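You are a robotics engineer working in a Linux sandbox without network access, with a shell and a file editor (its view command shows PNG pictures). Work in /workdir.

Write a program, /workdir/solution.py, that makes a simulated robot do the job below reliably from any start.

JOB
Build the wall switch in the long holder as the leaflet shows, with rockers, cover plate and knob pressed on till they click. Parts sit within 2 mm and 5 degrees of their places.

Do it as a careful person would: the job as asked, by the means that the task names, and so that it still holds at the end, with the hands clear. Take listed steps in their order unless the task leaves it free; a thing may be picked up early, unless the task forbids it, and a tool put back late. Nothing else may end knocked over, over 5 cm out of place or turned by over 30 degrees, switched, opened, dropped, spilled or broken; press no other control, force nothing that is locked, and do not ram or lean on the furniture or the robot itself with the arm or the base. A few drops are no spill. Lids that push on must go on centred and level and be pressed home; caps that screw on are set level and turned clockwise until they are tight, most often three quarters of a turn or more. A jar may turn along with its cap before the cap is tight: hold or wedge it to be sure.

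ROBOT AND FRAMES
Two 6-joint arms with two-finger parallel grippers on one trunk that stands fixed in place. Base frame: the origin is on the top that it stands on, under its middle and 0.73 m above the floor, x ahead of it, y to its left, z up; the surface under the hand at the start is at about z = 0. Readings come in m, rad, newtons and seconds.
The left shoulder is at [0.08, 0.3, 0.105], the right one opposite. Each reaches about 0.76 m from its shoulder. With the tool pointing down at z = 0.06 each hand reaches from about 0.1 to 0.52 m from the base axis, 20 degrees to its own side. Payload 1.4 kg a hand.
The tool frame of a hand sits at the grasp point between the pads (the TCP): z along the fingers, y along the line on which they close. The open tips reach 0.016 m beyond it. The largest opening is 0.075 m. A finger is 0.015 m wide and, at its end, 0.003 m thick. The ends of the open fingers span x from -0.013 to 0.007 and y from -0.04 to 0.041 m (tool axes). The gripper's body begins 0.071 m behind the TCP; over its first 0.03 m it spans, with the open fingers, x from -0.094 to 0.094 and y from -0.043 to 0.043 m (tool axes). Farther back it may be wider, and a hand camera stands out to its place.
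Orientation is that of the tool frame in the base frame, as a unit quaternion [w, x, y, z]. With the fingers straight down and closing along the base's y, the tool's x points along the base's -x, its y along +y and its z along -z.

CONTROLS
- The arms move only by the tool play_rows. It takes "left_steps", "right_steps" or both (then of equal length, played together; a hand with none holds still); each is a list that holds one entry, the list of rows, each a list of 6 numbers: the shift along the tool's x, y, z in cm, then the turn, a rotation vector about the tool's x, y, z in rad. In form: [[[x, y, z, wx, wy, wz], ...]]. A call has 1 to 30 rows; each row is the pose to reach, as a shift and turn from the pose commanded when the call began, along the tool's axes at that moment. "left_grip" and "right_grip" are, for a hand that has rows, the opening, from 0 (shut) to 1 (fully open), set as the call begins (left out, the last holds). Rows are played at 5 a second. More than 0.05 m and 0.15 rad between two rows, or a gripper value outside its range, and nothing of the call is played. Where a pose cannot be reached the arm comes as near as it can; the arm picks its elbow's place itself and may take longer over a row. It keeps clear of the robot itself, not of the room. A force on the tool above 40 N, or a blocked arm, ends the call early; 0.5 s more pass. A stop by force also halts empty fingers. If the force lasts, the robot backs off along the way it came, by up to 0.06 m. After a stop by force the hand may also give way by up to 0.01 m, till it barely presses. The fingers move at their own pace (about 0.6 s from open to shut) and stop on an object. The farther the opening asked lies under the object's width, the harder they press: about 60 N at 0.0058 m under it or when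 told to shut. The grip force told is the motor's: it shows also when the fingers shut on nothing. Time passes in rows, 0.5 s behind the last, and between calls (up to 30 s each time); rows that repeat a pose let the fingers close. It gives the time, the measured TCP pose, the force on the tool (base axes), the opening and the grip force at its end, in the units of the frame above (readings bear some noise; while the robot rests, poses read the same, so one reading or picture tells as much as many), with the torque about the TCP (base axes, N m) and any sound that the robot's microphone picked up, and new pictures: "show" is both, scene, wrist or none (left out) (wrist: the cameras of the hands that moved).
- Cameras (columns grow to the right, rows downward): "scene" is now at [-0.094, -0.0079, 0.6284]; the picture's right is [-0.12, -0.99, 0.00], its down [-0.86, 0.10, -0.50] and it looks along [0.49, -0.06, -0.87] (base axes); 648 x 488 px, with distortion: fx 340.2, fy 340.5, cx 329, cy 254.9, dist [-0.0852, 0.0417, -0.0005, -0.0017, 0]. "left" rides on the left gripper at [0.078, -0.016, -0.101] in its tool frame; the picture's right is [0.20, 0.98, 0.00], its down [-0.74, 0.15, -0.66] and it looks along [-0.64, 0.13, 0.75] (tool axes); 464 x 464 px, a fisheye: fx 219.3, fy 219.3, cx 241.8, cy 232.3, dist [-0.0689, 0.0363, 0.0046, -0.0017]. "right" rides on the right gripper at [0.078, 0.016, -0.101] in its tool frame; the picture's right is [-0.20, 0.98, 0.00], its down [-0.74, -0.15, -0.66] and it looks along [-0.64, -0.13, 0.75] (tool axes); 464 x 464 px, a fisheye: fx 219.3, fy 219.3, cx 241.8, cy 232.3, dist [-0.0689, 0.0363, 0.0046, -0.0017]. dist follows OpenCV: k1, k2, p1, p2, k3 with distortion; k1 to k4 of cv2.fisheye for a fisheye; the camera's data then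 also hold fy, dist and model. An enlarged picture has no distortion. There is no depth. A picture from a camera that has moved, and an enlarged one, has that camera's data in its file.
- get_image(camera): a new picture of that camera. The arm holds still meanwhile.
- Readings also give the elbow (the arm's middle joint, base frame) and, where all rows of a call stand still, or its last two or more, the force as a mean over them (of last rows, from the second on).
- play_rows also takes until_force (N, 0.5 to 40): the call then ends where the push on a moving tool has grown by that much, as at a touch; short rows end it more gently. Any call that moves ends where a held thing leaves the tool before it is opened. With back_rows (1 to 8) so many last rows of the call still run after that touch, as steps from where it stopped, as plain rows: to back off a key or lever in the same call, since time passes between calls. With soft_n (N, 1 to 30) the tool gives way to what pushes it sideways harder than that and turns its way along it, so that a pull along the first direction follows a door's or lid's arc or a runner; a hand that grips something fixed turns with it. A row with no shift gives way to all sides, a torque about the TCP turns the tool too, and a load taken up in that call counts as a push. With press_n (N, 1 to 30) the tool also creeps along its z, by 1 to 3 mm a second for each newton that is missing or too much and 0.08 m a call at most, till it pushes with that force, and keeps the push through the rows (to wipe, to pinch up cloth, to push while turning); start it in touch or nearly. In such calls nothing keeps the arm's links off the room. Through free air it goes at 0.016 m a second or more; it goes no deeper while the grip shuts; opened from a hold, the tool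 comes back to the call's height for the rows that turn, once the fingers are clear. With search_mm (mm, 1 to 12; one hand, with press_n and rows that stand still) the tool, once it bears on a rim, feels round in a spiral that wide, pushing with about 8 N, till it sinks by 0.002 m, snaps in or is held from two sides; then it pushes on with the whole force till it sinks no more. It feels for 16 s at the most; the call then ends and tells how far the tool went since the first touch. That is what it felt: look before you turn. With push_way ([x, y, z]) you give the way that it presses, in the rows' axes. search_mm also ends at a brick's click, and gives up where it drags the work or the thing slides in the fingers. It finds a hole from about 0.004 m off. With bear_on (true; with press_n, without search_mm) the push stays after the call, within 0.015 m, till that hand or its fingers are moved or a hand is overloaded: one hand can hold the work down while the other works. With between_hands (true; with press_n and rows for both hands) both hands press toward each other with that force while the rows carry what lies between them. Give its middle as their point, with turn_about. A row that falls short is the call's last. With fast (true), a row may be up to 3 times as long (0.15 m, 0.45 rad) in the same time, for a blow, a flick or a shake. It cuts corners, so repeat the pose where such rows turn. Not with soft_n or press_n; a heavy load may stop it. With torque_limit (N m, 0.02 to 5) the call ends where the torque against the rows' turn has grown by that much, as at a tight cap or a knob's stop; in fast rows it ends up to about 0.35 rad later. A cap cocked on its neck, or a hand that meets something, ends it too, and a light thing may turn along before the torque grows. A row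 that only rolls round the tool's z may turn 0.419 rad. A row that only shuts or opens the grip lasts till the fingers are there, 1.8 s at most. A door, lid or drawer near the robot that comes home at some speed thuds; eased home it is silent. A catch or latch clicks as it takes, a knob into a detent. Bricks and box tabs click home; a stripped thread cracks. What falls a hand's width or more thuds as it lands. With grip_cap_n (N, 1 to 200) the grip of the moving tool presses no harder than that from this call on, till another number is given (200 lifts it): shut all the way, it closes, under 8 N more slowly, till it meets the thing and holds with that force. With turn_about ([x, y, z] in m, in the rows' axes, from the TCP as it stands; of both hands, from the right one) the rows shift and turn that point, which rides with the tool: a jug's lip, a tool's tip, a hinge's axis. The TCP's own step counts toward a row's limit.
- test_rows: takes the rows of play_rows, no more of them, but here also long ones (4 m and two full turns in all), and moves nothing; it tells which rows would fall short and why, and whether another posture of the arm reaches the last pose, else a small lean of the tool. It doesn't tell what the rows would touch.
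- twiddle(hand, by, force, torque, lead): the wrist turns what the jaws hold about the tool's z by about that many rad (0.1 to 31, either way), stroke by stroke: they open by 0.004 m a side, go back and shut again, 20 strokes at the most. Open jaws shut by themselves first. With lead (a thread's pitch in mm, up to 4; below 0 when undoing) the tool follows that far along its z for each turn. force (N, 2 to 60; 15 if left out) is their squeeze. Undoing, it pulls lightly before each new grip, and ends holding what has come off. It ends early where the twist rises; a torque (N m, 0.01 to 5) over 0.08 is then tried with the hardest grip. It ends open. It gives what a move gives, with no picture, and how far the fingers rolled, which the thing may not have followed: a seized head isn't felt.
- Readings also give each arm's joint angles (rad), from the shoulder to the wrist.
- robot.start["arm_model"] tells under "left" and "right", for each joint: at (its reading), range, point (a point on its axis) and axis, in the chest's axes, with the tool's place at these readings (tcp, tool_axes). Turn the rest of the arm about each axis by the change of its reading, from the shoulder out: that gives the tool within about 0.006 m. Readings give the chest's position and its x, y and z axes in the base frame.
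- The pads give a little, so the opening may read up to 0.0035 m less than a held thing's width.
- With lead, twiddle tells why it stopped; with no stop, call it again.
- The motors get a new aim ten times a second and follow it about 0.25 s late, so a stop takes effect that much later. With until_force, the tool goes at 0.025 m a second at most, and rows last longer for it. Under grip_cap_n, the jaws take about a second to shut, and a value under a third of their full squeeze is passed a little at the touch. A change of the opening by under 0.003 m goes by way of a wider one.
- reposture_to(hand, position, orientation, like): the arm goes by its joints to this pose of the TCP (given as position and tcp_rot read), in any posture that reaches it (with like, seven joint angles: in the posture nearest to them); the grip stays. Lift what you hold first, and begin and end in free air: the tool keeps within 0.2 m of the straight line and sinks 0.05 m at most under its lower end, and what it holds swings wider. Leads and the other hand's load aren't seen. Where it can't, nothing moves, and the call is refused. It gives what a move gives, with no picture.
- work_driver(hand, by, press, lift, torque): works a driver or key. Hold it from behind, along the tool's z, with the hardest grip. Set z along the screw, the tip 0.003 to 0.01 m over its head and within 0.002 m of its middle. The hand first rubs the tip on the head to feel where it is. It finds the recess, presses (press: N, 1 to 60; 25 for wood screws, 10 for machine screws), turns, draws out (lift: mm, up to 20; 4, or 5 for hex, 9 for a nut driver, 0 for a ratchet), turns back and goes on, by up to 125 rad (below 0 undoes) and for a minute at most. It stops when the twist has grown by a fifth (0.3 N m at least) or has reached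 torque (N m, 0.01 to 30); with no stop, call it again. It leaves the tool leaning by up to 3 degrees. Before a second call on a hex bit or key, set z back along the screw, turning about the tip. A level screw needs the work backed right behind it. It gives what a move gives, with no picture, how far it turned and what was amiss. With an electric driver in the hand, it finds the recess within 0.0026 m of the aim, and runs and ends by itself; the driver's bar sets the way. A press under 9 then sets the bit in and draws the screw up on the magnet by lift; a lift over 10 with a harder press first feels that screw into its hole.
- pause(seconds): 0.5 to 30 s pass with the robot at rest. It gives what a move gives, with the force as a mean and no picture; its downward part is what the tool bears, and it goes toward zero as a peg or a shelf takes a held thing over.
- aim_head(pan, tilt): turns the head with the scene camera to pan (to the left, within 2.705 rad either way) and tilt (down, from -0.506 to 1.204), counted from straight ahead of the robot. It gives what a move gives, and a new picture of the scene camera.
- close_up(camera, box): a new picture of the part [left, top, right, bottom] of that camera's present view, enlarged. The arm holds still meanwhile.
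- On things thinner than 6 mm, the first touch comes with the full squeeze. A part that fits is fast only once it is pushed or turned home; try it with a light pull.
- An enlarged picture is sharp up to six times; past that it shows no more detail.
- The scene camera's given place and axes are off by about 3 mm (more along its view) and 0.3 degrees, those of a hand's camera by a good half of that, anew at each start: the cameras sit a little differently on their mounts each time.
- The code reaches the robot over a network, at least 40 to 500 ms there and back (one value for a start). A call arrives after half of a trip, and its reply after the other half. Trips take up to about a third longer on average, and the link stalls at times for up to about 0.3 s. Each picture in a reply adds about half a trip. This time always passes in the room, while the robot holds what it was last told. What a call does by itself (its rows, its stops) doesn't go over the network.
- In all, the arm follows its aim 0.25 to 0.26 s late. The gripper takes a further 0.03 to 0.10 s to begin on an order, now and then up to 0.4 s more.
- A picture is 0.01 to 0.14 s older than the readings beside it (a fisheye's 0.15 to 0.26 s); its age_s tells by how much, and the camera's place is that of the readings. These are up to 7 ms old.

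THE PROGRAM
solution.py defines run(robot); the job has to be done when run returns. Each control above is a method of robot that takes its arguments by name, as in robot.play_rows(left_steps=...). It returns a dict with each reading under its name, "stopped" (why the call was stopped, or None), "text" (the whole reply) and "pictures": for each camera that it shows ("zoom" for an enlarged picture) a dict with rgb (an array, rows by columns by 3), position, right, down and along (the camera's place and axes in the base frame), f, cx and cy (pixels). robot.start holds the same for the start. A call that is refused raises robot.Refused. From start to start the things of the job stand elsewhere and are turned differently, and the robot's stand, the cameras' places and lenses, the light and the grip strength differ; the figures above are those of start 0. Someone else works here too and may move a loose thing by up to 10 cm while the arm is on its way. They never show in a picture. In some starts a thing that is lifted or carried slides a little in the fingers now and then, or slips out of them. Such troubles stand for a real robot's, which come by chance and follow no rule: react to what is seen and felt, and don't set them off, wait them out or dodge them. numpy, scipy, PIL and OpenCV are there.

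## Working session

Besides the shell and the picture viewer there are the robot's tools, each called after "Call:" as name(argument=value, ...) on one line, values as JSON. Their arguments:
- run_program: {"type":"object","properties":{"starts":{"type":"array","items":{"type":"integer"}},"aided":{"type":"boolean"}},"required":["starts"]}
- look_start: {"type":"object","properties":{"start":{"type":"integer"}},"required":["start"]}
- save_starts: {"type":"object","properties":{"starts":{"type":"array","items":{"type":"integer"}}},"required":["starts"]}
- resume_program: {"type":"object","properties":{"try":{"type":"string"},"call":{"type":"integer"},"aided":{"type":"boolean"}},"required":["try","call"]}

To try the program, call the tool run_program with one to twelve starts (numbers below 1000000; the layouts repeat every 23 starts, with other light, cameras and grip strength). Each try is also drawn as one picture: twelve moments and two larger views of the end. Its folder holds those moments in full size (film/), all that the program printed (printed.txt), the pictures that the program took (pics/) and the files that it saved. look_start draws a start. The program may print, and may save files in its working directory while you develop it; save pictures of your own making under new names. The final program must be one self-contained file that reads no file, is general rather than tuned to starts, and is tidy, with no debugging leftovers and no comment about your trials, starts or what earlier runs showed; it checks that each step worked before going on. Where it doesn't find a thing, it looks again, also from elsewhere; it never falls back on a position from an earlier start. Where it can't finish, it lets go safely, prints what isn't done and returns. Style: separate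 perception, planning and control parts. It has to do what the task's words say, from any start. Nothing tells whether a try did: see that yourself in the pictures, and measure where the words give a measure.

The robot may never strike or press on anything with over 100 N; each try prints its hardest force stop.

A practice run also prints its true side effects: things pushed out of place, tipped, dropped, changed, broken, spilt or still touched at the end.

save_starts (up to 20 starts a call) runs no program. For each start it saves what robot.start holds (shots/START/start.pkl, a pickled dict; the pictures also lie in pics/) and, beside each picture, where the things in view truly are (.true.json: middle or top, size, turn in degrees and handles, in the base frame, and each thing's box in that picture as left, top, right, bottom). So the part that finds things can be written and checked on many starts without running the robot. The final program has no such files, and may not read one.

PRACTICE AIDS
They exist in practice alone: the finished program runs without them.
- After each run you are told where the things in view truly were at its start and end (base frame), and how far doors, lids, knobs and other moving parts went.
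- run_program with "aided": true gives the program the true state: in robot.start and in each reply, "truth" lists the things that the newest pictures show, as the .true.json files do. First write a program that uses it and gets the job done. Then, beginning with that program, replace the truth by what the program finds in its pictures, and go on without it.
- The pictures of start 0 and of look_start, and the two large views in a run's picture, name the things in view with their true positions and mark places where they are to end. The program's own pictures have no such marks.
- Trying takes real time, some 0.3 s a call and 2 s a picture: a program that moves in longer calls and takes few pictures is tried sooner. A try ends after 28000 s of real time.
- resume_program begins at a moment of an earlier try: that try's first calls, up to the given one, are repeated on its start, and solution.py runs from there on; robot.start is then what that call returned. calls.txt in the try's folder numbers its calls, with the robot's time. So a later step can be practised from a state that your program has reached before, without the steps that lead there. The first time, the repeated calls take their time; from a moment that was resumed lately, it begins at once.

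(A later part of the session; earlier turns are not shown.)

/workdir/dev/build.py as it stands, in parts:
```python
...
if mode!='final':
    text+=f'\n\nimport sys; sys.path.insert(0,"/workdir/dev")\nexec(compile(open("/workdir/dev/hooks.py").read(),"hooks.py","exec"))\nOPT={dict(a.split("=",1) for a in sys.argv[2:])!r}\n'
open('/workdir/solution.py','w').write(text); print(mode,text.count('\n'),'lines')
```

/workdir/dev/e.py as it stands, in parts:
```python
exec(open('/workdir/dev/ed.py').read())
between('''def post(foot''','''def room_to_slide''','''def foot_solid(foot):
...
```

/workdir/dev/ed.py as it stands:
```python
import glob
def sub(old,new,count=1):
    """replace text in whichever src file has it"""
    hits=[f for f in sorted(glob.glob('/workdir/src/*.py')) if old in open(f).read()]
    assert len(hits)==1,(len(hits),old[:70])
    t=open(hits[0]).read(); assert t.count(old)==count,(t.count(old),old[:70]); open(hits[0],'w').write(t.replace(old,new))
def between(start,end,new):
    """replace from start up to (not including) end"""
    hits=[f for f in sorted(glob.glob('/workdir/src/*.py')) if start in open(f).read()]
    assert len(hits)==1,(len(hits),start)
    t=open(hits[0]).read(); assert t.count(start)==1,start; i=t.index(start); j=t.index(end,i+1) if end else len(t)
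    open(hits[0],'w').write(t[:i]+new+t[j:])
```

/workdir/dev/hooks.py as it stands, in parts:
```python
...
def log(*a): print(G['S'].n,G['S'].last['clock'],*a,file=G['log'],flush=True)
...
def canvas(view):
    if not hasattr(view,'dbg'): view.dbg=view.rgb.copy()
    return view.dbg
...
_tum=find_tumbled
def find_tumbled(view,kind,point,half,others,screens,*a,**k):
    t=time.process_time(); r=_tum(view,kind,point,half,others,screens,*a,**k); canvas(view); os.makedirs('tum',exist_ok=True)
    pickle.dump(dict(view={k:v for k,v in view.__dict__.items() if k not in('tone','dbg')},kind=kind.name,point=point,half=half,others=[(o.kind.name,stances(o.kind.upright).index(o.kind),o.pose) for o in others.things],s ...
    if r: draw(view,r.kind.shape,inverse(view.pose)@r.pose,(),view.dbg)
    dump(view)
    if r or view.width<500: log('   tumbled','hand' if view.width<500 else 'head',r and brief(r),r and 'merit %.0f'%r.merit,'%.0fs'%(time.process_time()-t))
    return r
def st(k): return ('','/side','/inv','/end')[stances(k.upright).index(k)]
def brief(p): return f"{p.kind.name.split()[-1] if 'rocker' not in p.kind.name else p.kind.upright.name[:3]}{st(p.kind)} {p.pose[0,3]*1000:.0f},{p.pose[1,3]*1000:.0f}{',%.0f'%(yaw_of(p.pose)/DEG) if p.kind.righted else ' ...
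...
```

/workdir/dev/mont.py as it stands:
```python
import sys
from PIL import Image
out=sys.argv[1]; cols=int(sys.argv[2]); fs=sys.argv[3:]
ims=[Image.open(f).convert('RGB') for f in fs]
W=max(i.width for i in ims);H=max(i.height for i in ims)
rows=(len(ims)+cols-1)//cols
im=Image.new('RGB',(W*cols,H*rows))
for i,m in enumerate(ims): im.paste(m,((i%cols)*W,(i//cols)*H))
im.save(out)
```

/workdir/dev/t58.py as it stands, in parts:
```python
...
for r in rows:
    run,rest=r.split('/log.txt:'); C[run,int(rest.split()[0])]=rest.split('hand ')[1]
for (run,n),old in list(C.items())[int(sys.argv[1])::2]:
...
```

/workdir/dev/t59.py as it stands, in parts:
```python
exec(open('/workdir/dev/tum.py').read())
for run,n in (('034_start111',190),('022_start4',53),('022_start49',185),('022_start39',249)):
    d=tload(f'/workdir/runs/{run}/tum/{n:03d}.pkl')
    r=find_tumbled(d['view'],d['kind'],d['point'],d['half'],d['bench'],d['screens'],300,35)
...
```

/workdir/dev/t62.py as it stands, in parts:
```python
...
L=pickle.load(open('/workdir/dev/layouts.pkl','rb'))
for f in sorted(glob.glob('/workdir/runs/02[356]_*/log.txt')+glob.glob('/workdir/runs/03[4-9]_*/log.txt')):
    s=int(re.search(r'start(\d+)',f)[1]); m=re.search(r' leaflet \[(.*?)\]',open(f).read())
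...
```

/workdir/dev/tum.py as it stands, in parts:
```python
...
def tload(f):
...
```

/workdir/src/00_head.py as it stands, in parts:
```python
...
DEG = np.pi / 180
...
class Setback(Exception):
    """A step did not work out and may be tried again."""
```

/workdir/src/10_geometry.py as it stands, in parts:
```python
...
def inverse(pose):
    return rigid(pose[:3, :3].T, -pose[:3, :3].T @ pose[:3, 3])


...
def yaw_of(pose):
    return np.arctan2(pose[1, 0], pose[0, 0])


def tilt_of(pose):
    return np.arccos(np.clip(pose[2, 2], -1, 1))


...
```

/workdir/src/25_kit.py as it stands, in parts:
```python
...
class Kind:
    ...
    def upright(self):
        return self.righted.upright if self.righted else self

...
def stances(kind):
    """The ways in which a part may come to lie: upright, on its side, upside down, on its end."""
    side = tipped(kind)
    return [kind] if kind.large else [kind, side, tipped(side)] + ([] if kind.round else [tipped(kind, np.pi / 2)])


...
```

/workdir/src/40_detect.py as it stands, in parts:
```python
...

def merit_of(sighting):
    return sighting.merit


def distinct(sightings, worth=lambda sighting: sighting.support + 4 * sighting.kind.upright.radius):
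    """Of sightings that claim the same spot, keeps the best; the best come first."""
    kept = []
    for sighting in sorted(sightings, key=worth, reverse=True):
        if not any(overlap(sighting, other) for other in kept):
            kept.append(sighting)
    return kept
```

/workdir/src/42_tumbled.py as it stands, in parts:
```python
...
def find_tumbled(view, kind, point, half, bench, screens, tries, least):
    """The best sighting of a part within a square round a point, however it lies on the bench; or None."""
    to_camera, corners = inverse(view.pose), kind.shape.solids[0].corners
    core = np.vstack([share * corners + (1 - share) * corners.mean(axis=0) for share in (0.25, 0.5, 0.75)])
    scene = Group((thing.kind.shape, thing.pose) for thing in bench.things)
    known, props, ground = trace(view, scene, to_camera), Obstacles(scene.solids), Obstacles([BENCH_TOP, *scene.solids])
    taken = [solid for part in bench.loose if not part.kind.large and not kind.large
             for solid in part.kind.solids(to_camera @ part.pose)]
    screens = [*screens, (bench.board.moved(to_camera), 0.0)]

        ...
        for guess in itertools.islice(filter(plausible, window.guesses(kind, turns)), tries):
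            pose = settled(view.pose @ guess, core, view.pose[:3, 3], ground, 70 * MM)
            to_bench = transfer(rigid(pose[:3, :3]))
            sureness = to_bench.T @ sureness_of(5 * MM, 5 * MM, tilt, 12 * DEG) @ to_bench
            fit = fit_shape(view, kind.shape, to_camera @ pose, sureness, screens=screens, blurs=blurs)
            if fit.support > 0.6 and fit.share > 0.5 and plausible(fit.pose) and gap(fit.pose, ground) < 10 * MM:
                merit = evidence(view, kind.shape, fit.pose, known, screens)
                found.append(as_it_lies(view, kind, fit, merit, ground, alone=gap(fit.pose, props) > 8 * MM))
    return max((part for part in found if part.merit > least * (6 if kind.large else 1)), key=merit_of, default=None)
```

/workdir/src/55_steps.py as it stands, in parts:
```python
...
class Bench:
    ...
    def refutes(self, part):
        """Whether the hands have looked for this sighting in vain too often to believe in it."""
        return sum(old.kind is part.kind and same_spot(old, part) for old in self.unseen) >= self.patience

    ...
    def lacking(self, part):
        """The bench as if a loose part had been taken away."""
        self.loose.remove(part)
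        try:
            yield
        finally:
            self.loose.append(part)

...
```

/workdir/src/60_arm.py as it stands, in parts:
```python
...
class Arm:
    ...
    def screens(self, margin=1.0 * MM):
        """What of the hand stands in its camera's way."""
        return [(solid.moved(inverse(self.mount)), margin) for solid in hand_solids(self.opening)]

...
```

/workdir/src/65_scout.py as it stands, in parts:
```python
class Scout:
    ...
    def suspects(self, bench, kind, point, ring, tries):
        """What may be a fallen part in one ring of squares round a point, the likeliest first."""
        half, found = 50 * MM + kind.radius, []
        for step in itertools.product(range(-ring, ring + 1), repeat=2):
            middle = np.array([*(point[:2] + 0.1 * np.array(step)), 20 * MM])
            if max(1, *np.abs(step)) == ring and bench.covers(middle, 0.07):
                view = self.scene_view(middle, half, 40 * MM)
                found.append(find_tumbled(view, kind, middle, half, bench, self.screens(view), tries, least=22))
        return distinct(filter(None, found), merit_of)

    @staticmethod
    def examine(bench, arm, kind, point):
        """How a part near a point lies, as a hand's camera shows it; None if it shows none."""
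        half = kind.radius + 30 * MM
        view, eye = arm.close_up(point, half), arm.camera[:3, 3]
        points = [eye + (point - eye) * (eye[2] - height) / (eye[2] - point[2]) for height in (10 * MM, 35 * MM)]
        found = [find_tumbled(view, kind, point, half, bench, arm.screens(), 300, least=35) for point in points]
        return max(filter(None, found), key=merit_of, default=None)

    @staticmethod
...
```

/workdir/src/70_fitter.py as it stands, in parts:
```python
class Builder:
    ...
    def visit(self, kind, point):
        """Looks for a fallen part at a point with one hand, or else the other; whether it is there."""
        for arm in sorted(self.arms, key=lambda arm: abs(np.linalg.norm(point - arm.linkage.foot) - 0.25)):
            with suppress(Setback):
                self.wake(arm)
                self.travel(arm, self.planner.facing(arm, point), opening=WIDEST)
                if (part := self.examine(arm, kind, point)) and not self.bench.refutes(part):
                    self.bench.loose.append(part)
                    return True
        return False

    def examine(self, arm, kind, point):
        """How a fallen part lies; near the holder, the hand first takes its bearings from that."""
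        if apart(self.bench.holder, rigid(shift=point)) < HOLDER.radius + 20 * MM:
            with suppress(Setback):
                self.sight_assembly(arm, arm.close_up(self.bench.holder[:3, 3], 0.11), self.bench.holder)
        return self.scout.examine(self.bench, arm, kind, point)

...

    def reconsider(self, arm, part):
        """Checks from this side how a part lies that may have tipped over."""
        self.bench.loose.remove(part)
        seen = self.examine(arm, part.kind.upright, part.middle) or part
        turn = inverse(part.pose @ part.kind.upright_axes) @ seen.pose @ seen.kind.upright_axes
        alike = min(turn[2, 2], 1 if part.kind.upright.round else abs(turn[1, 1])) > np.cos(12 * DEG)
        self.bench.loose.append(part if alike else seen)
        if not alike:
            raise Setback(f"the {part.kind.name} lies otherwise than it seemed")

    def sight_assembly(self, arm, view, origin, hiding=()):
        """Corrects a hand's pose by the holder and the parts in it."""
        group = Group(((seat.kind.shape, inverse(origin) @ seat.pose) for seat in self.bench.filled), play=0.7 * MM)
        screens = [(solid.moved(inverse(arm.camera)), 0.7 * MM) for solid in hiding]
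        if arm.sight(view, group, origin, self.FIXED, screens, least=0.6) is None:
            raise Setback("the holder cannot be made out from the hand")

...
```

```bash
cd /workdir && export OMP_NUM_THREADS=1 OPENBLAS_NUM_THREADS=1 && python - <<'EOF'
exec(open('dev/ed.py').read())
sub('''    """The best sighting of a part within a square round a point, however it lies on the bench; or None."""''',
    '''    """The sightings of a part within a square round a point, however it lies on the bench."""''')
sub('''    return max((part for part in found if part.merit > least * (6 if kind.large else 1)), key=merit_of, default=None)''',
    '''    return [part for part in found if part.merit > least * (6 if kind.large else 1)]''')
sub('''                found.append(find_tumbled(view, kind, middle, half, bench, self.screens(view), tries, least=22))
        return distinct(filter(None, found), merit_of)
''','''                parts = find_tumbled(view, kind, middle, half, bench, self.screens(view), tries, least=22)
                found += distinct(parts, merit_of)[:1]
        return distinct(found, merit_of)
''')
sub('''        """How a part near a point lies, as a hand's camera shows it; None if it shows none."""''',
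    '''        """The ways in which a part near a point may lie, as a hand's camera shows it."""''')
sub('''        found = [find_tumbled(view, kind, point, half, bench, arm.screens(), 300, least=35) for point in points]
        return max(filter(None, found), key=merit_of, default=None)
''','''        return [part for point in points
                for part in find_tumbled(view, kind, point, half, bench, arm.screens(), 300, least=35)]
''')
sub('''                if (part := self.examine(arm, kind, point)) and not self.bench.refutes(part):
''','''                part = max(self.examine(arm, kind, point), key=merit_of, default=None)
                if part and not self.bench.refutes(part):
''')
sub('''        """How a fallen part lies; near the holder, the hand first takes its bearings from that."""''',
    '''        """The ways in which a fallen part may lie; near the holder, the hand first takes its bearings from that."""''')
between('''    def reconsider(self, arm, part):''','''    def sight_assembly(''','''    def reconsider(self, arm, part):
        """Checks from this side how a part lies that may have tipped over; it takes clear evidence to overrule."""
        with self.bench.lacking(part):
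            found = self.examine(arm, part.kind.upright, part.middle)
        seen = max(found, key=lambda other: other.merit + 8 * lie_alike(other, part), default=part)
        if not lie_alike(seen, part):
            self.bench.loose[self.bench.loose.index(part)] = seen
            raise Setback(f"the {part.kind.name} lies otherwise than it seemed")

''')
sub('''def merit_of(sighting):''','''def lie_alike(first, second):
    """Whether two sightings of a part have it turned the same way."""
    turn = inverse(first.pose @ first.kind.upright_axes) @ second.pose @ second.kind.upright_axes
    return min(turn[2, 2], 1 if first.kind.upright.round else abs(turn[1, 1])) > np.cos(12 * DEG)


def merit_of(sighting):''')
t=open('dev/hooks.py').read()
t=t.replace("t=time.process_time(); r=_tum(view,kind,point,half,others,screens,*a,**k); canvas(view)","t=time.process_time(); R=_tum(view,kind,point,half,others,screens,*a,**k); r=max(R,key=merit_of,default=None); canvas(view)")
t=t.replace("""'%.0fs'%(time.process_time()-t))
    return r
def st(""","""'%.0fs'%(time.process_time()-t),r and 'rival %.0f'%max((p.merit for p in R if not lie_alike(p,r)),default=0))
    return R
def st(""")
open('dev/hooks.py','w').write(t)
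EOF
grep -n "SETBACK in reconsider" runs/0[23]*/log.txt | cut -c1-80
cat > dev/t65.py <<'EOF'
exec(open('/workdir/dev/tum.py').read())
import subprocess
rows=subprocess.run('grep -H "SETBACK in reconsider" /workdir/runs/02[2-9]_*/log.txt /workdir/runs/03*/log.txt',shell=True,capture_output=True,text=True).stdout.strip().split('\n')
for r in rows[int(sys.argv[1])::2]:
    run,rest=r.split('/log.txt:'); n=int(rest.split()[0])
    try: d=tload(f'{run}/tum/{n:03d}.pkl')
    except Exception as e: print(run,n,e); continue
    R=find_tumbled(d['view'],d['kind'],d['point'],d['half'],d['bench'],d['screens'],300,35)
    K=[]
    for p in sorted(R,key=merit_of,reverse=True):
        if not any(lie_alike(p,q) for q in K): K.append(p)
    leg=[l for l in open(run+'/log.txt') if ' LEG ' in l and int(l.split()[0])<n][-1]
    print(run[14:],n,' '.join(leg.split()[4:8]),'=>',[f"{stances(r.kind.upright).index(r.kind)} y{yaw_of(r.pose)/DEG:.0f} t{tilt_of(r.pose)/DEG:.0f} m{r.merit:.0f}" for r in K[:4]],flush=True)
EOF
(python dev/t65.py 0 > /tmp/a.txt 2>&1 & python dev/t65.py 1 > /tmp/b.txt 2>&1; wait); cat /tmp/a.txt /tmp/b.txt
```

```text
runs/021_start0/log.txt:150:212 440.6 !! SETBACK in reconsider : the dimmer modu
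runs/021_start0/log.txt:154:217 465.0 !! SETBACK in reconsider : the dimmer modu
runs/021_start0/log.txt:170:236 533.8 !! SETBACK in reconsider : the dimmer modu
runs/021_start0/log.txt:197:259 593.3 !! SETBACK in reconsider : the dimmer modu
runs/021_start0/log.txt:201:264 617.0 !! SETBACK in reconsider : the dimmer modu
runs/021_start0/log.txt:228:285 672.9 !! SETBACK in reconsider : the dimmer modu
runs/021_start0/log.txt:232:287 687.3 !! SETBACK in reconsider : the dimmer modu
runs/021_start1/log.txt:70:93 171.3 !! SETBACK in reconsider : the switch body l
runs/021_start1/log.txt:74:98 197.7 !! SETBACK in reconsider : the switch body l
runs/021_start1/log.txt:101:119 243.6 !! SETBACK in reconsider : the switch body
runs/021_start1/log.txt:105:124 271.4 !! SETBACK in reconsider : the switch body
runs/021_start1/log.txt:109:129 298.9 !! SETBACK in reconsider : the switch body
runs/021_start1/log.txt:136:150 347.4 !! SETBACK in reconsider : the switch body
runs/021_start1/log.txt:140:153 362.4 !! SETBACK in reconsider : the switch body
runs/021_start1/log.txt:144:156 378.1 !! SETBACK in reconsider : the switch body
runs/021_start4/log.txt:124:183 423.4 !! SETBACK in reconsider : the dimmer modu
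runs/021_start4/log.txt:160:212 518.6 !! SETBACK in reconsider : the dimmer modu
runs/021_start4/log.txt:187:235 590.4 !! SETBACK in reconsider : the dimmer modu
runs/021_start4/log.txt:191:240 620.7 !! SETBACK in reconsider : the dimmer modu
runs/021_start4/log.txt:195:245 649.0 !! SETBACK in reconsider : the dimmer modu
runs/021_start4/log.txt:222:268 728.5 !! SETBACK in reconsider : the dimmer modu
runs/021_start49/log.txt:162:223 457.6 !! SETBACK in reconsider : the dimmer mod
runs/021_start49/log.txt:166:228 485.2 !! SETBACK in reconsider : the dimmer mod
runs/021_start49/log.txt:170:233 508.8 !! SETBACK in reconsider : the dimmer mod
runs/021_start49/log.txt:174:235 520.5 !! SETBACK in reconsider : the dimmer mod
runs/021_start49/log.txt:178:240 543.4 !! SETBACK in reconsider : the dimmer mod
runs/021_start49/log.txt:219:292 648.1 !! SETBACK in reconsider : the dimmer mod
runs/021_start49/log.txt:223:297 676.7 !! SETBACK in reconsider : the dimmer mod
runs/021_start5/log.txt:77:100 212.4 !! SETBACK in reconsider : the switch body 
runs/021_start5/log.txt:106:143 321.6 !! SETBACK in reconsider : the switch body
runs/021_start5/log.txt:119:153 360.4 !! SETBACK in reconsider : the switch body
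runs/021_start5/log.txt:123:156 376.6 !! SETBACK in reconsider : the switch body
runs/021_start5/log.txt:127:158 385.0 !! SETBACK in reconsider : the switch body
runs/021_start5/log.txt:131:160 394.3 !! SETBACK in reconsider : the switch body
runs/021_start5/log.txt:135:163 411.6 !! SETBACK in reconsider : the switch body
runs/021_start52/log.txt:162:236 515.1 !! SETBACK in reconsider : the dimmer mod
runs/021_start52/log.txt:166:238 525.8 !! SETBACK in reconsider : the dimmer mod
runs/021_start52/log.txt:180:253 593.3 !! SETBACK in reconsider : the dimmer mod
runs/021_start52/log.txt:193:263 644.4 !! SETBACK in reconsider : the dimmer mod
runs/021_start52/log.txt:220:284 696.1 !! SETBACK in reconsider : the dimmer mod
runs/021_start6/log.txt:200:234 481.0 !! SETBACK in reconsider : the dimmer modu
runs/021_start6/log.txt:227:255 566.6 !! SETBACK in reconsider : the dimmer modu
runs/022_start5/log.txt:113:151 332.4 !! SETBACK in reconsider : the switch body
runs/034_start111/log.txt:90:134 385.5 !! SETBACK in reconsider : the switch bod
runs/034_start111/log.txt:120:190 663.6 !! SETBACK in reconsider : the switch bo
runs/034_start111/log.txt:124:192 689.5 !! SETBACK in reconsider : the switch bo
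runs/034_start111/log.txt:128:194 713.8 !! SETBACK in reconsider : the switch bo
runs/034_start111/log.txt:132:196 740.7 !! SETBACK in reconsider : the switch bo
runs/035_start126/log.txt:168:252 737.9 !! SETBACK in reconsider : the contact s
runs/035_start126/log.txt:172:254 759.5 !! SETBACK in reconsider : the contact s
runs/035_start126/log.txt:176:256 782.2 !! SETBACK in reconsider : the contact s
runs/035_start126/log.txt:180:258 802.2 !! SETBACK in reconsider : the contact s
runs/035_start126/log.txt:184:260 823.6 !! SETBACK in reconsider : the contact s
runs/035_start126/log.txt:188:262 844.6 !! SETBACK in reconsider : the contact s
runs/035_start126/log.txt:192:264 866.9 !! SETBACK in reconsider : the contact s
runs/035_start126/log.txt:196:266 888.2 !! SETBACK in reconsider : the contact s
022_start5 151 body/side 183,200,84 z5 t12 => ['1 y-97 t0 m101', '1 y82 t0 m85', '3 y82 t38 m60', '3 y82 t39 m60']
034_start111 190 body 144,284 0.99 turn => ['0 y54 t0 m212', '2 y53 t0 m104', '1 y54 t0 m103', '1 y-127 t0 m102']
034_start111 194 body 147,290 z6 t3 => ['0 y54 t0 m206', '2 y-126 t0 m129', '1 y52 t0 m82', '1 y-128 t0 m79']
035_start126 252 slider/side 200,-199,90 1.00 turn => ['1 y88 t0 m55', '1 y-93 t0 m55']
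035_start126 256 slider/side 199,-203,86 0.97 turn => ['1 y-93 t0 m62', '1 y88 t0 m61']
035_start126 260 slider/side 198,-203,86 0.97 turn => ['1 y-93 t0 m62', '1 y88 t0 m58']
035_start126 264 slider/side 198,-203,88 0.93 turn => ['1 y-93 t0 m61', '1 y88 t0 m59']
034_start111 134 body/side 388,-72,160 0.79 turn => ['1 y-20 t0 m100', '1 y161 t0 m67', '0 y-20 t0 m44']
034_start111 192 body 151,293 z10 t12 => ['0 y-126 t0 m198', '1 y-127 t0 m96', '2 y-126 t0 m81', '1 y54 t0 m81']
034_start111 196 body 152,293 z10 t14 => ['0 y-126 t0 m197', '1 y54 t0 m124', '1 y-127 t0 m113', '2 y-126 t0 m82']
035_start126 254 slider/side 198,-203,-93 0.97 turn => ['2 y-94 t0 m57', '1 y-89 t0 m42']
035_start126 258 slider/side 198,-203,-93 0.99 turn => ['1 y87 t0 m62', '2 y86 t0 m54', '1 y-89 t0 m42']
035_start126 262 slider/side 198,-203,-93 1.00 turn => ['1 y87 t0 m66', '2 y-85 t0 m59', '1 y-90 t0 m48', '2 y77 t0 m44']
035_start126 266 slider/side 198,-203,-93 0.98 turn => ['1 y87 t0 m63', '2 y-94 t0 m55', '1 y-89 t0 m42']
```

```bash
cd /workdir && for s in 115 117 124 127 142 116 118 120 121 122; do echo "== $s: $(tail -1 runs/035_start$s/log.txt)"; sort runs/035_start$s/printed.txt | cut -c1-130 | uniq -c; done
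```

```text
== 115: 376 756.3 END real 1126 cpu 93
      1 The wall switch is built.
      1 contact slider: the contact slider cannot be made out in the fingers
== 117: 593 1282.7 END real 2096 cpu 420
      1 The wall switch is built.
      1 switch body: the switch body is not where it was seen
== 124: 451 1041.5 END real 1866 cpu 416
      1 The wall switch is built.
      1 contact slider: the contact slider did not go in
      1 switch frame: the left arm was stopped: stopped in row 7 (left hand): the held thing left the tool; the commanded pose is now the 
      1 switch frame: the switch frame is not where it was seen
== 127: 482 1129.7 END real 1813 cpu 300
      1 The wall switch is built.
      1 switch body: the switch body is not where it was seen
      1 switch frame: the right arm was stopped: stopped in row 29 (right hand): the held thing left the tool; the commanded pose is now t
== 142: 404 828.5 END real 1193 cpu 94
      1 The wall switch is built.
      1 switch frame: the switch frame has shifted too far in the fingers
      1 white rocker: the white rocker is not where it was seen
== 116: 364 809.7 END real 1153 cpu 84
      1 The wall switch is built.
      1 switch body: the switch body is not where it was seen
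== 118: 346 735.3 END real 1105 cpu 73
      1 The wall switch is built.
== 120: 374 692.9 END real 1067 cpu 83
      1 The wall switch is built.
      1 cover plate: the cover plate is not where it was seen
== 121: 351 593.1 END real 961 cpu 75
      1 The wall switch is built.
== 122: 370 833.1 END real 1429 cpu 253
      1 The wall switch is built.
      1 dimmer module: the dimmer module is not where it was seen
      1 switch frame: the left arm was stopped: stopped in row 9 (left hand): the held thing left the tool; the commanded pose is now the 
```

```bash
cd /workdir && grep -n -B8 -A6 "SETBACK" runs/035_start115/log.txt | cut -c1-200; echo ======; grep -n -B32 -A4 "did not go in" runs/035_start124/log.txt | cut -c1-170; echo =====; grep "LEG\|==" runs/035_start117/log.txt | cut -c1-130
```

```text
118-181 342.6   locate [0.93] miss [ 0.3 -1.5 83.3 -0.4 -0.1 -0.3] moved [ 1.2 -0.3  0.3] jump [-1.1  0.6 -1.4 -0.2 -0.4  0. ]
119-183 346.2   locate [0.88] miss [-0.5  0.1 28.1  0.1 -0.2  0. ] moved [ 0.1  0.5 -0.2] jump [ 0.1  0.1 -1.5 -0.1  0.1 -0. ]
120-185 349.2   locate [0.9] miss [-0.2  0.5 -0.7  0.3 -0.2  0.1] moved [ 1.1  0.5 -0.2] jump [-0.8  0.3 -0.5 -0.1 -0.3 -0. ]
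121-187 352.2   got 27.0 hold [ 0.7  0.   1.1 -0.   0.1 -0. ] err [ 2.8  1.3 -1.8 -1.  -2.2  1.5]
122-189 356.0   bring [0.79] hold [ 0.4  0.   0.8  0.3  1.  -0.3]
123-191 358.8   watch insert [0.79, 0.79, 0.78, 0.98] miss [ 0.6 -1.9 26.4  0.2 -1.8 -0.5] hold [ 0.3  0.   0.7  0.3  1.8 -0.2] jump [ 0.8  0.9  1.7  0.4  0.6 -0.1] Fz 1.2
124-193 362.6   watch line_up [0.78, 0.78, 0.77, 0.95] miss [ 0.8 -0.1  4.6  0.1 -1.2  0.3] hold [ 0.2  0.   0.8  0.2  2.2 -0.1] jump [-0.2 -0.2  0.6  0.2  0.8  0.1] Fz 0.1
125-195 366.3   watch line_up [0.73, 0.73, 0.73, 0.95] miss [ 1.1 -0.   6.6 -0.  -0.5  0.1] hold [ 0.2  0.   0.8  0.1  2.5 -0.1] jump [-0.   0.2 -0.1 -0.   0.2 -0. ] Fz 1.0
126:197 369.9 !! SETBACK in watch : the contact slider cannot be made out in the fingers [0.64, 0.64, 0.64]
127-198 372.0   park  [ 200. -140.    0.    0.    0.    0.] lean 11
128-200 379.2   bring [0.82] hold [0.3 0.2 0.9 0.  2.1 0. ]
129-205 388.3   set down []
130-205 388.3 LEG left slider 198,-140 1.00 turn 0 lean -0 cant 0 open 44 cost 0.0 0.4s
131-209 405.4   locate [0.95] miss [ 0.5 11.6 73.6  1.  -0.1  0.9] moved [-0.2 -0.1 -0.3] jump [ 0.7 -0.6  4.2  0.5  0.1 -0.1]
132-211 409.2   locate [0.97] miss [ 0.9  0.3 24.3 -0.   0.1  0.1] moved [-0.6  0.2 -0.1] jump [ 0.4 -0.4  1.2  0.2  0.  -0. ]
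======
160-225 650.9   watch line_up [0.87, 0.9] miss [ 1.2  0.2  7.4  0.6 -0.2 -0.3] hold [-0.8 -0.1  0.1  0.4 -1.3  0.2] jump [-0.6  0.4  0.8 -0.1  0.1  0.3] Fz 0.3
161-227 653.6   watch line_up [0.86, 0.94] miss [ 0.8 -0.8  7.1 -0.1 -0.2 -0.3] hold [-0.8 -0.1  0.1  0.2 -1.   0.1] jump [-0.7 -0.2  0.3  0.  -0.   0.2] Fz -0.4
162-229 656.2   watch line_up [0.9, 0.95] miss [-0.2  0.4  8.6 -0.1  0.4  0.2] hold [-0.8 -0.1  0.1  0.3 -0.9  0.2] jump [ 0.2  0.2  0.  -0.1  0.1  0. ] Fz 1.2
163-231 659.4   watch push_home [0.97, 0.96] miss [-0.2  0.8  3.9 -0.  -0.8  0.2] hold [-0.9 -0.   0.3  0.3  0.2  0.1] jump [-0.2  0.2  0.1 -0.1  0.  -0.1] Fz 5.0
164-233 662.1   watch push_home [0.97, 0.96] miss [ 0.1  1.   3.9  0.2 -1.2  0.1] hold [-0.9 -0.   0.3  0.2  0.3  0.1] jump [ 0.   0.7 -0.7 -0.1 -0.1 -0. ] Fz 10.2
165-233 662.1   PUSH contact slider False
166-235 663.8   watch insert [0.77, 0.93] miss [-0.3  2.2 13.4  0.2 -1.   0.2] hold [-0.8 -0.   0.2  0.4 -0.1  0.2] jump [ 0.2 -0.2 -0.  -0.   0.1 -0. ] Fz -1.4
167-237 666.5   watch line_up [0.92, 0.96] miss [-0.3 -0.7  8.8  0.1  0.8 -0. ] hold [-0.8 -0.1  0.2  0.3 -0.4  0.2] jump [-0.3  0.3  0.  -0.  -0.1  0.1] Fz 0.8
168-239 669.1   watch line_up [0.89, 0.93] miss [ 1.2 -0.2  8.3  0.   0.1 -0.1] hold [-0.7 -0.1  0.3  0.2 -0.6  0.1] jump [-0.1  0.1  0.  -0.1 -0.  -0. ] Fz 1.8
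169-241 671.7   watch line_up [0.85, 0.95] miss [ 0.3 -0.2  7.5  0.1  0.  -0. ] hold [-0.7 -0.1  0.3  0.2 -0.6  0.1] jump [0.2 0.  0.2 0.  0.  0. ] Fz 0.3
170-243 674.7   watch push_home [0.95, 0.97] miss [ 0.4  0.1  3.9  0.2 -0.3 -0.1] hold [-0.7 -0.   0.3  0.2 -0.4  0.1] jump [-0.2  0.3 -0.  -0.1 -0.1 -0. ] Fz 3.9
171-243 674.7   PUSH contact slider False
172-245 676.4   watch insert [0.91, 0.93] miss [-0.1  0.6 13.9  0.2 -0.7 -0. ] hold [-0.8 -0.   0.4  0.3  0.   0.2] jump [ 0.4 -0.2 -0.2 -0.   0.1  0. ] Fz -1.0
173-247 679.1   watch line_up [0.9, 0.95] miss [-1.  -0.9  8.9 -0.1  0.   0. ] hold [-0.7 -0.1  0.3  0.2 -0.4  0.1] jump [-0.4  0.2  0.6  0.  -0.2  0. ] Fz 0.6
174-249 681.7   watch line_up [0.91, 0.93] miss [0.1 0.6 9.8 0.  0.2 0.1] hold [-0.6 -0.   0.3  0.2 -0.6  0.1] jump [ 0.   0.  -0.4 -0.1  0.  -0. ] Fz 0.9
175-251 684.3   watch line_up [0.89, 0.94] miss [-0.2 -0.5  7.9 -0.1  0.1 -0. ] hold [-0.6 -0.1  0.3  0.2 -0.7  0.1] jump [-0.3  0.   0.2  0.  -0.1  0. ] Fz 0.2
176-253 687.3   watch push_home [0.96, 0.96] miss [ 0.6  0.5  3.9  0.2 -0.3 -0. ] hold [-0.7 -0.   0.4  0.1 -0.4  0.1] jump [-0.1  0.3 -0.4 -0.1 -0.1 -0.1] Fz 4.6
177-253 687.3   PUSH contact slider False
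178-255 689.0   watch insert [0.86, 0.92] miss [-0.6  1.1 15.2  0.1  0.8 -0. ] hold [-0.5 -0.   0.2  0.2 -1.2  0.1] jump [ 0.7 -0.2 -0.7 -0.   0.2 -0.1] Fz -1.6
179-257 691.7   watch line_up [0.88, 0.92] miss [ 0.3 -0.5  9.2 -0.1 -0.5  0.1] hold [-0.5 -0.1  0.3  0.2 -1.1  0.1] jump [-0.9  0.3  0.3 -0.  -0.2  0.2] Fz 0.4
180-259 694.8   watch push_home [0.96, 0.94] miss [ 0.3  0.8  4.1  0.1 -1.   0.1] hold [-0.6 -0.   0.4  0.1 -0.7  0.1] jump [-0.2  0.3 -0.1 -0.   0.  -0. ] Fz 5.1
181-259 694.8   PUSH contact slider False
182-261 696.5   watch insert [0.76, 0.77, 0.76, 0.92] miss [-0.4  1.1 13.3  0.1 -0.9  0.2] hold [-0.6 -0.   0.3  0.2 -0.6  0. ] jump [ 1.1  0.1 -0.2 -0.1  0.1 -0.1] Fz -0
183-263 699.4   watch line_up [0.9, 0.93] miss [ 0.6 -0.4  9.1  0.1  0.3 -0.1] hold [-0.5 -0.   0.3  0.2 -0.8  0.1] jump [-1.   0.3 -0.1 -0.1 -0.2  0.2] Fz 1.3
184-265 702.0   watch line_up [0.88, 0.91] miss [ 0.2  0.8  8.5  0.1  0.2 -0. ] hold [-0.5 -0.   0.3  0.2 -0.9  0.1] jump [-0.1 -0.5  0.   0.1  0.   0. ] Fz 1.0
185-267 705.0   watch push_home [0.96, 0.96] miss [ 0.3  1.4  4.   0.3 -0.1 -0. ] hold [-0.6 -0.   0.4  0.1 -0.6  0.1] jump [-0.6  0.3  0.2 -0.  -0.  -0. ] Fz 3.9
186-267 705.0   PUSH contact slider False
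187-269 706.6   watch insert [0.86, 0.93] miss [-0.6  2.4 14.4  0.2  0.4 -0.1] hold [-0.5 -0.1  0.3  0.1 -0.9  0. ] jump [ 1.1 -0.1 -0.7 -0.   0.2 -0.2] Fz -1.3
188-271 709.3   watch line_up [0.87, 0.93] miss [ 0.5 -1.9  8.3 -0.  -0.5 -0.1] hold [-0.5 -0.   0.4  0.1 -0.8  0. ] jump [-0.8 -0.   1.1  0.1 -0.3  0.3] Fz 0.9
189-273 711.9   watch line_up [0.88, 0.94] miss [ 0.6 -1.3  8.2 -0.2 -0.2 -0.1] hold [-0.5 -0.1  0.4  0.1 -0.7  0.1] jump [-0.6  0.   0.2 -0.  -0.2  0. ] Fz 0.1
190-275 714.9   watch push_home [0.96, 0.97] miss [ 0.9 -0.   4.   0.2 -0.6 -0.1] hold [-0.5 -0.   0.4  0.1 -0.4  0. ] jump [-0.7  0.3 -0.3  0.  -0.1  0. ] Fz 6.2
191-275 714.9   PUSH contact slider False
192:276 716.5 !! SETBACK in insert : the contact slider did not go in []
193-277 717.7   park  [220. 220.   0.   0.   0.  60.] lean 22
194-279 722.0   bring [0.84] hold [-0.4  0.1  0.4  0.3 -1.2  0.2]
195-284 730.0   set down []
196-284 730.0 LEG left slider 220,221 1.00 turn 0 lean -0 cant 0 open 44 cost 0.0 0.2s
=====
7 5.2 == 1 switch frame
7 5.2 LEG None 0.0s
33 58.1 LEG right frame 104,-111 0.96 turn 180 lean 8 cant 0 open 70 cost 0.6 0.1s
53 95.2 == 2 switch body
53 95.2 LEG right body 325,-280 0.99 turn 0 lean -0 cant 0 open 56 cost 0.0 0.4s
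80 146.5 == 3 switch body
80 146.5 LEG right body 278,-483 0.98 turn 0 lean -0 cant 0 open 56 cost 0.0 0.3s
101 196.3 == 4 switch body
101 196.3 LEG right body 472,-474 0.99 turn -0 lean 8 cant 0 open 56 cost 0.6 0.1s
113 215.5 LEG None 0.0s
290 682.8 LEG right body 501,-558 0.99 turn 0 lean -0 cant -7 open 56 cost 5.1 RELAY [ 280.    0. -120.] 3.0s
311 750.2 LEG right body 279,-1 1.00 turn 0 lean -0 cant 0 open 56 cost 0.0 0.1s
333 794.2 == 5 dimmer module
333 794.2 LEG right module 545,-179 0.97 turn 0 lean -0 cant 7 open 56 cost 4.9 RELAY [ 280.    0. -120.] 2.8s
354 841.9 LEG right module 282,0 1.00 turn 0 lean -0 cant 0 open 56 cost 0.0 0.1s
373 871.5 == 6 contact slider
373 871.5 LEG right slider 401,-34 0.88 turn 180 lean 16 cant 0 open 44 cost 1.6 0.2s
396 906.9 == 7 contact slider
396 906.9 LEG right slider 489,-131 0.83 turn 180 lean 16 cant 0 open 44 cost 1.6 0.1s
418 946.5 == 8 contact slider
418 946.5 LEG right slider 171,-277 0.87 turn 0 lean -0 cant -7 open 44 cost 6.6 RELAY [260.  20. 150.] 3.1s
436 987.5 LEG right slider 259,21 1.00 turn 0 lean -0 cant 0 open 44 cost 0.0 0.2s
465 1033.2 == 9 red rocker
465 1033.2 LEG right red 413,-114 0.96 turn 0 lean -0 cant 0 open 56 cost 0.0 0.1s
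491 1083.4 == 10 white rocker
491 1083.4 LEG right whi 452,-272 0.94 turn 180 lean -0 cant 0 open 56 cost 0.0 0.1s
513 1123.2 == 11 white rocker
513 1123.2 LEG right whi 615,-279 0.95 turn 90 lean 32 cant 0 open 39 cost 8.3 RELAY [280.   0.  60.] 3.5s
533 1164.2 LEG right whi 281,-1 1.00 turn 180 lean -0 cant 0 open 56 cost 0.0 0.1s
551 1196.0 == 12 cover plate
551 1196.0 LEG right plate 182,52 0.97 turn 180 lean -0 cant 0 open 75 cost 0.0 0.1s
571 1234.3 == 13 dimmer knob
571 1234.3 LEG right knob 158,-222 1.00 turn 150 lean -0 cant 0 open 37 cost 1.9 0.3s
```

```bash
cd /workdir && python dev/mont.py dev/m.png 3 runs/035_start124/dbg/{231,243,253,259,267,275}.jpg; sed -n 150,160p runs/035_start124/log.txt | cut -c1-190;  sed -n 196,235p runs/035_start124/log.txt | cut -c1-190; grep -n "CONFIRM" runs/035_start124/log.txt | head -5; ls runs/035_start124 runs/035_start124/pics | head -30
```

```text
208 619.4   CONFIRM contact slider [0.99, 0.91] [-0.   0.1  0.1 -0.1  0.7 -0. ] 
208 619.4 == 7 contact slider
208 619.4 LEG left slider 390,-80 0.81 turn -0 lean 22 cant 0 open 44 cost 2.6 0.2s
211 631.6   locate [0.93] miss [ 4.1  1.2 74.   0.6 -1.1 -0.4] moved [ 0.  -0.1  0.7] jump [ 3.  -1.3  2.5  0.4  0.7 -0.1]
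213 634.8   locate [0.93] miss [ 0.7 -1.2 28.2 -0.  -0.   0. ] moved [0.2 0.6 0. ] jump [ 0.5 -0.  -1.  -0.1  0.2 -0.1]
215 637.2   locate [0.86] miss [ 0.1 -0.4 -1.2  0.1  0.3 -0.3] moved [-2.3 -0.1  0.3] jump [ 0.1  0.2  1.1  0.3 -0.4 -0.1]
217 639.7   locate [0.91] miss [ 0.3  1.4  0.6  0.5  0.3 -0.9] moved [-0.7  0.2  1. ] jump [-0.2 -0.5  0.1  0.4 -0.3 -0.1]
219 642.0   got 26.6 hold [-1.  -0.  -0.  -0.  -0.4  0. ] err [ 4.3 -4.9  1.3  1.4 -0.7 -1. ]
221 645.6   bring [0.76, 0.76, 0.76] hold [-0.8 -0.   0.   0.4 -1.2  0.2]
223 648.1   watch insert [0.83, 0.94] miss [-0.6  1.  29.7  0.2 -0.6 -0.1] hold [-0.7 -0.   0.   0.4 -1.7  0.2] jump [-1.3  0.6 -1.8 -0.4 -1.   0.4] Fz 1.1
225 650.9   watch line_up [0.87, 0.9] miss [ 1.2  0.2  7.4  0.6 -0.2 -0.3] hold [-0.8 -0.1  0.1  0.4 -1.3  0.2] jump [-0.6  0.4  0.8 -0.1  0.1  0.3] Fz 0.3
284 730.0 LEG left slider 220,221 1.00 turn 0 lean -0 cant 0 open 44 cost 0.0 0.2s
286 734.0   locate [0.93] miss [-1.4  2.3 82.6  0.4  0.3 -0.8] moved [ 0.5 -0.8  0.7] jump [-1.2 -0.8 -1.1  0.1 -0.4  0.1]
288 737.3   locate [0.96] miss [-1.3  0.6 24.3  0.3  0.1 -0. ] moved [0.2 0.6 0.1] jump [-0.5 -0.6  0.9  0.2 -0.2  0.1]
290 739.9   locate [0.94] miss [ 0.3 -0.1  0.2 -0.2 -0.1 -0.2] moved [0.6 0.2 0.1] jump [ 0.4 -0.1  0.3  0.   0.2  0.1]
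292 743.0   got 27.1 hold [ 0.8 -0.   0.6  0.  -0.2  0. ] err [-5.1 -6.9  2.4  0.5 -1.5 -0.6]
294 745.4   bring [0.94] hold [ 0.2  0.   1.6  0.2 -0.3  0.3]
296 747.9   watch insert [0.95, 0.98] miss [ 0.8 -0.2 28.5  0.5  0.   0.4] hold [ 0.3  0.   1.6  0.2 -0.8  0.2] jump [-0.8  0.1  0.  -0.6 -0.5  0.2] Fz 0.3
298 750.8   watch line_up [0.94, 0.98] miss [-0.2  1.   7.9  0.1 -0.1  0.1] hold [ 0.3  0.   1.6  0.1 -0.9  0.1] jump [-0.6  0.7  0.1 -0.1 -0.2 -0. ] Fz 0.8
300 753.7   watch line_up [0.94, 0.97] miss [-0.3  0.4  8.3  0.1  0.2 -0.1] hold [ 0.3  0.   1.6  0.1 -1.   0.2] jump [-0.2  0.  -0.   0.1 -0.1 -0. ] Fz 1.5
302 756.7   watch push_home [0.94, 0.97] miss [-0.9  0.2  1.   0.   0.  -0.2] hold [ 0.3  0.1  1.6  0.1 -0.9  0.1] jump [-0.1  0.3 -0.1  0.1 -0.1 -0. ] Fz 4.4
302 756.7   PUSH contact slider True
305 759.5   CONFIRM contact slider [0.97, 0.95] [ 0.  -0.2 -0.  -0.1 -0.9  0.3] 
305 759.5 == 8 contact slider
305 759.5 LEG right slider 429,-242 0.91 turn -0 lean 22 cant 0 open 44 cost 2.6 0.1s
309 774.9 wake right err [ 5.1 -7.4  2.6  1.3  2.5 -1.2] [0.89]
312 785.6   locate [0.9] miss [ 5.3 -0.6 82.4 -0.3 -0.4  0.6] moved [-1.2 -0.6 -0.5] jump [ 3.7  0.2 -4.7 -0.4  1.4 -0.1]
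314 788.9   locate [0.99] miss [ 2.  -0.1 26.6 -0.2 -0.4  0.8] moved [-0.4 -0.2 -0.5] jump [ 0.6  0.2 -0.5 -0.1  0.2 -0. ]
316 791.3   locate [0.95] miss [ 1.6 -0.8  0.5 -0.5  0.3  0.3] moved [-1.2  0.1 -0.3] jump [ 0.   0.8 -0.4 -0.4 -0.4  0. ]
318 794.4   got 26.6 hold [-2.5 -0.  -0.7  0.  -0.2 -0. ] err [ 0.3 -3.3 -0.4  0.9 -0.8 -2. ]
321 804.2   bring [0.84] hold [-2.4  0.1 -0.4  0.1 -0.9  0.1]
323 806.5   watch insert [0.76, 0.97] miss [ 5.  -3.1 21.8  0.2 -2.4 -0.3] hold [-2.3  0.1 -0.4  0.  -1.5  0. ] jump [ 5.7  1.8  2.1 -0.   1.6 -0. ] Fz -0.4
325 809.4   watch line_up [0.74, 0.74, 0.77, 0.98] miss [ 1.  -0.5  7.  -0.2 -0.2 -0. ] hold [-2.3  0.  -0.4 -0.1 -1.4 -0. ] jump [ 0.7  0.2 -0.2  0.   0.2 -0. ] Fz -0.4
327 812.4   watch line_up [0.73, 0.73, 0.74, 0.97] miss [ 0.3  0.2  8.9  0.1 -0.6  0.1] hold [-2.2  0.  -0.4 -0.  -1.9  0. ] jump [ 0.1 -0.2  0.2  0.   0.1 -0. ] Fz 1.4
329 815.7   watch push_home [0.83, 0.96] miss [-1.3  1.   0.9  0.2  0.5  0.2] hold [-2.3  0.1 -0.3  0.1 -1.4  0. ] jump [ 0.3 -0.3 -0.8  0.   0.1 -0. ] Fz 4.0
329 815.7   PUSH contact slider True
332 818.7   CONFIRM contact slider [0.92, 0.96] [ 0.1  0.8  0.7 -0.4  0.9  0. ] 
332 818.7 == 9 red rocker
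332 818.7 LEG left red 448,170 0.93 turn -0 lean 16 cant 0 open 56 cost 1.6 0.0s
337 839.0   locate [0.91] miss [ 0.6 -0.3 82.2  0.1 -0.   0.4] moved [-0.2 -0.8  0.2] jump [-0.6 -1.  -0.9  0.2 -0.2  0.1]
339 842.2   locate [0.95] miss [ 0.1  0.2 32.1 -0.   0.4  0.2] moved [-1.4  0.2 -0.1] jump [-1.   0.2 -0.6  0.1 -0.3 -0.1]
341 844.6   locate [0.94] miss [-1.5  0.7  1.9  0.2  0.3  0.2] moved [-0.2 -0.1 -0. ] jump [-0.6 -0.1 -0.1  0.1 -0.2 -0. ]
343 846.9   locate [0.96] miss [ 0.3 -0.2 -0.6  0.2 -0.   0.1] moved [-0.1 -0.  -0. ] jump [-0.2  0.   0.2  0.  -0.1  0. ]
345 849.8   got 39.2 hold [ 0.5 -0.   1.4 -0.  -0.1  0. ] err [ 3.4 -2.8 -1.6  1.2 -1.  -0.7]
347 852.8   bring [0.97] hold [0.5 0.1 1.4 0.  0.4 0. ]
349 855.1   watch insert [0.98, 0.97] miss [ 0.7 -0.2 28.9 -0.1 -0.2 -0.2] hold [0.5 0.1 1.4 0.  0.5 0.1] jump [-0.7 -0.2  0.5 -0.1 -0.2  0.3] Fz 0.3
351 857.9   watch line_up [0.97, 0.94] miss [ 0.2 -0.3  9.8 -0.2  0.5  0. ] hold [0.4 0.1 1.5 0.1 0.5 0.2] jump [-0.4  0.2 -0.5 -0.   0.2  0. ] Fz 0.5
352 861.2    #  heard: snap
352 861.2   PUSH red rocker True
355 864.4   CONFIRM red rocker [0.92, 0.89] [ 0.  -0.1 -0.4  0.5 -0.4  0.3] 
355 864.4 == 10 white rocker
80:93 442.1   CONFIRM switch frame [0.99, 0.87] [-0.2 -0.1  0.2 -0.1  0.6 -0.1] 
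92:112 472.8   CONFIRM switch body [0.98, 0.98] [-0.   0.3 -0.5 -0.3  0.2  0.2] 
105:133 505.3   CONFIRM switch body [0.98, 0.85] [-0.1  0.3 -1.  -0.3  0.5 -0.3] 
123:164 550.4   CONFIRM switch body [0.99, 0.88] [ 0.1 -0.1  0.4  0.3 -0.2  0. ] 
138:189 589.0   CONFIRM dimmer module [1.0, 0.96] [-0.1  0.3 -0.1  0.1  0.5  0. ] 
runs/035_start124:
calls.log
calls.txt
dbg
film
film.png
log.txt
pics
printed.txt
rec.pkl
solution.py
state
tum

runs/035_start124/pics:
000_left.json
000_left.png
000_right.json
000_right.png
000_scene.json
000_scene.png
002_zoom.json
002_zoom.png
004_zoom.json
004_zoom.png
005_scene.json
005_scene.png
006_zoom.json
006_zoom.png
007_zoom.json
```

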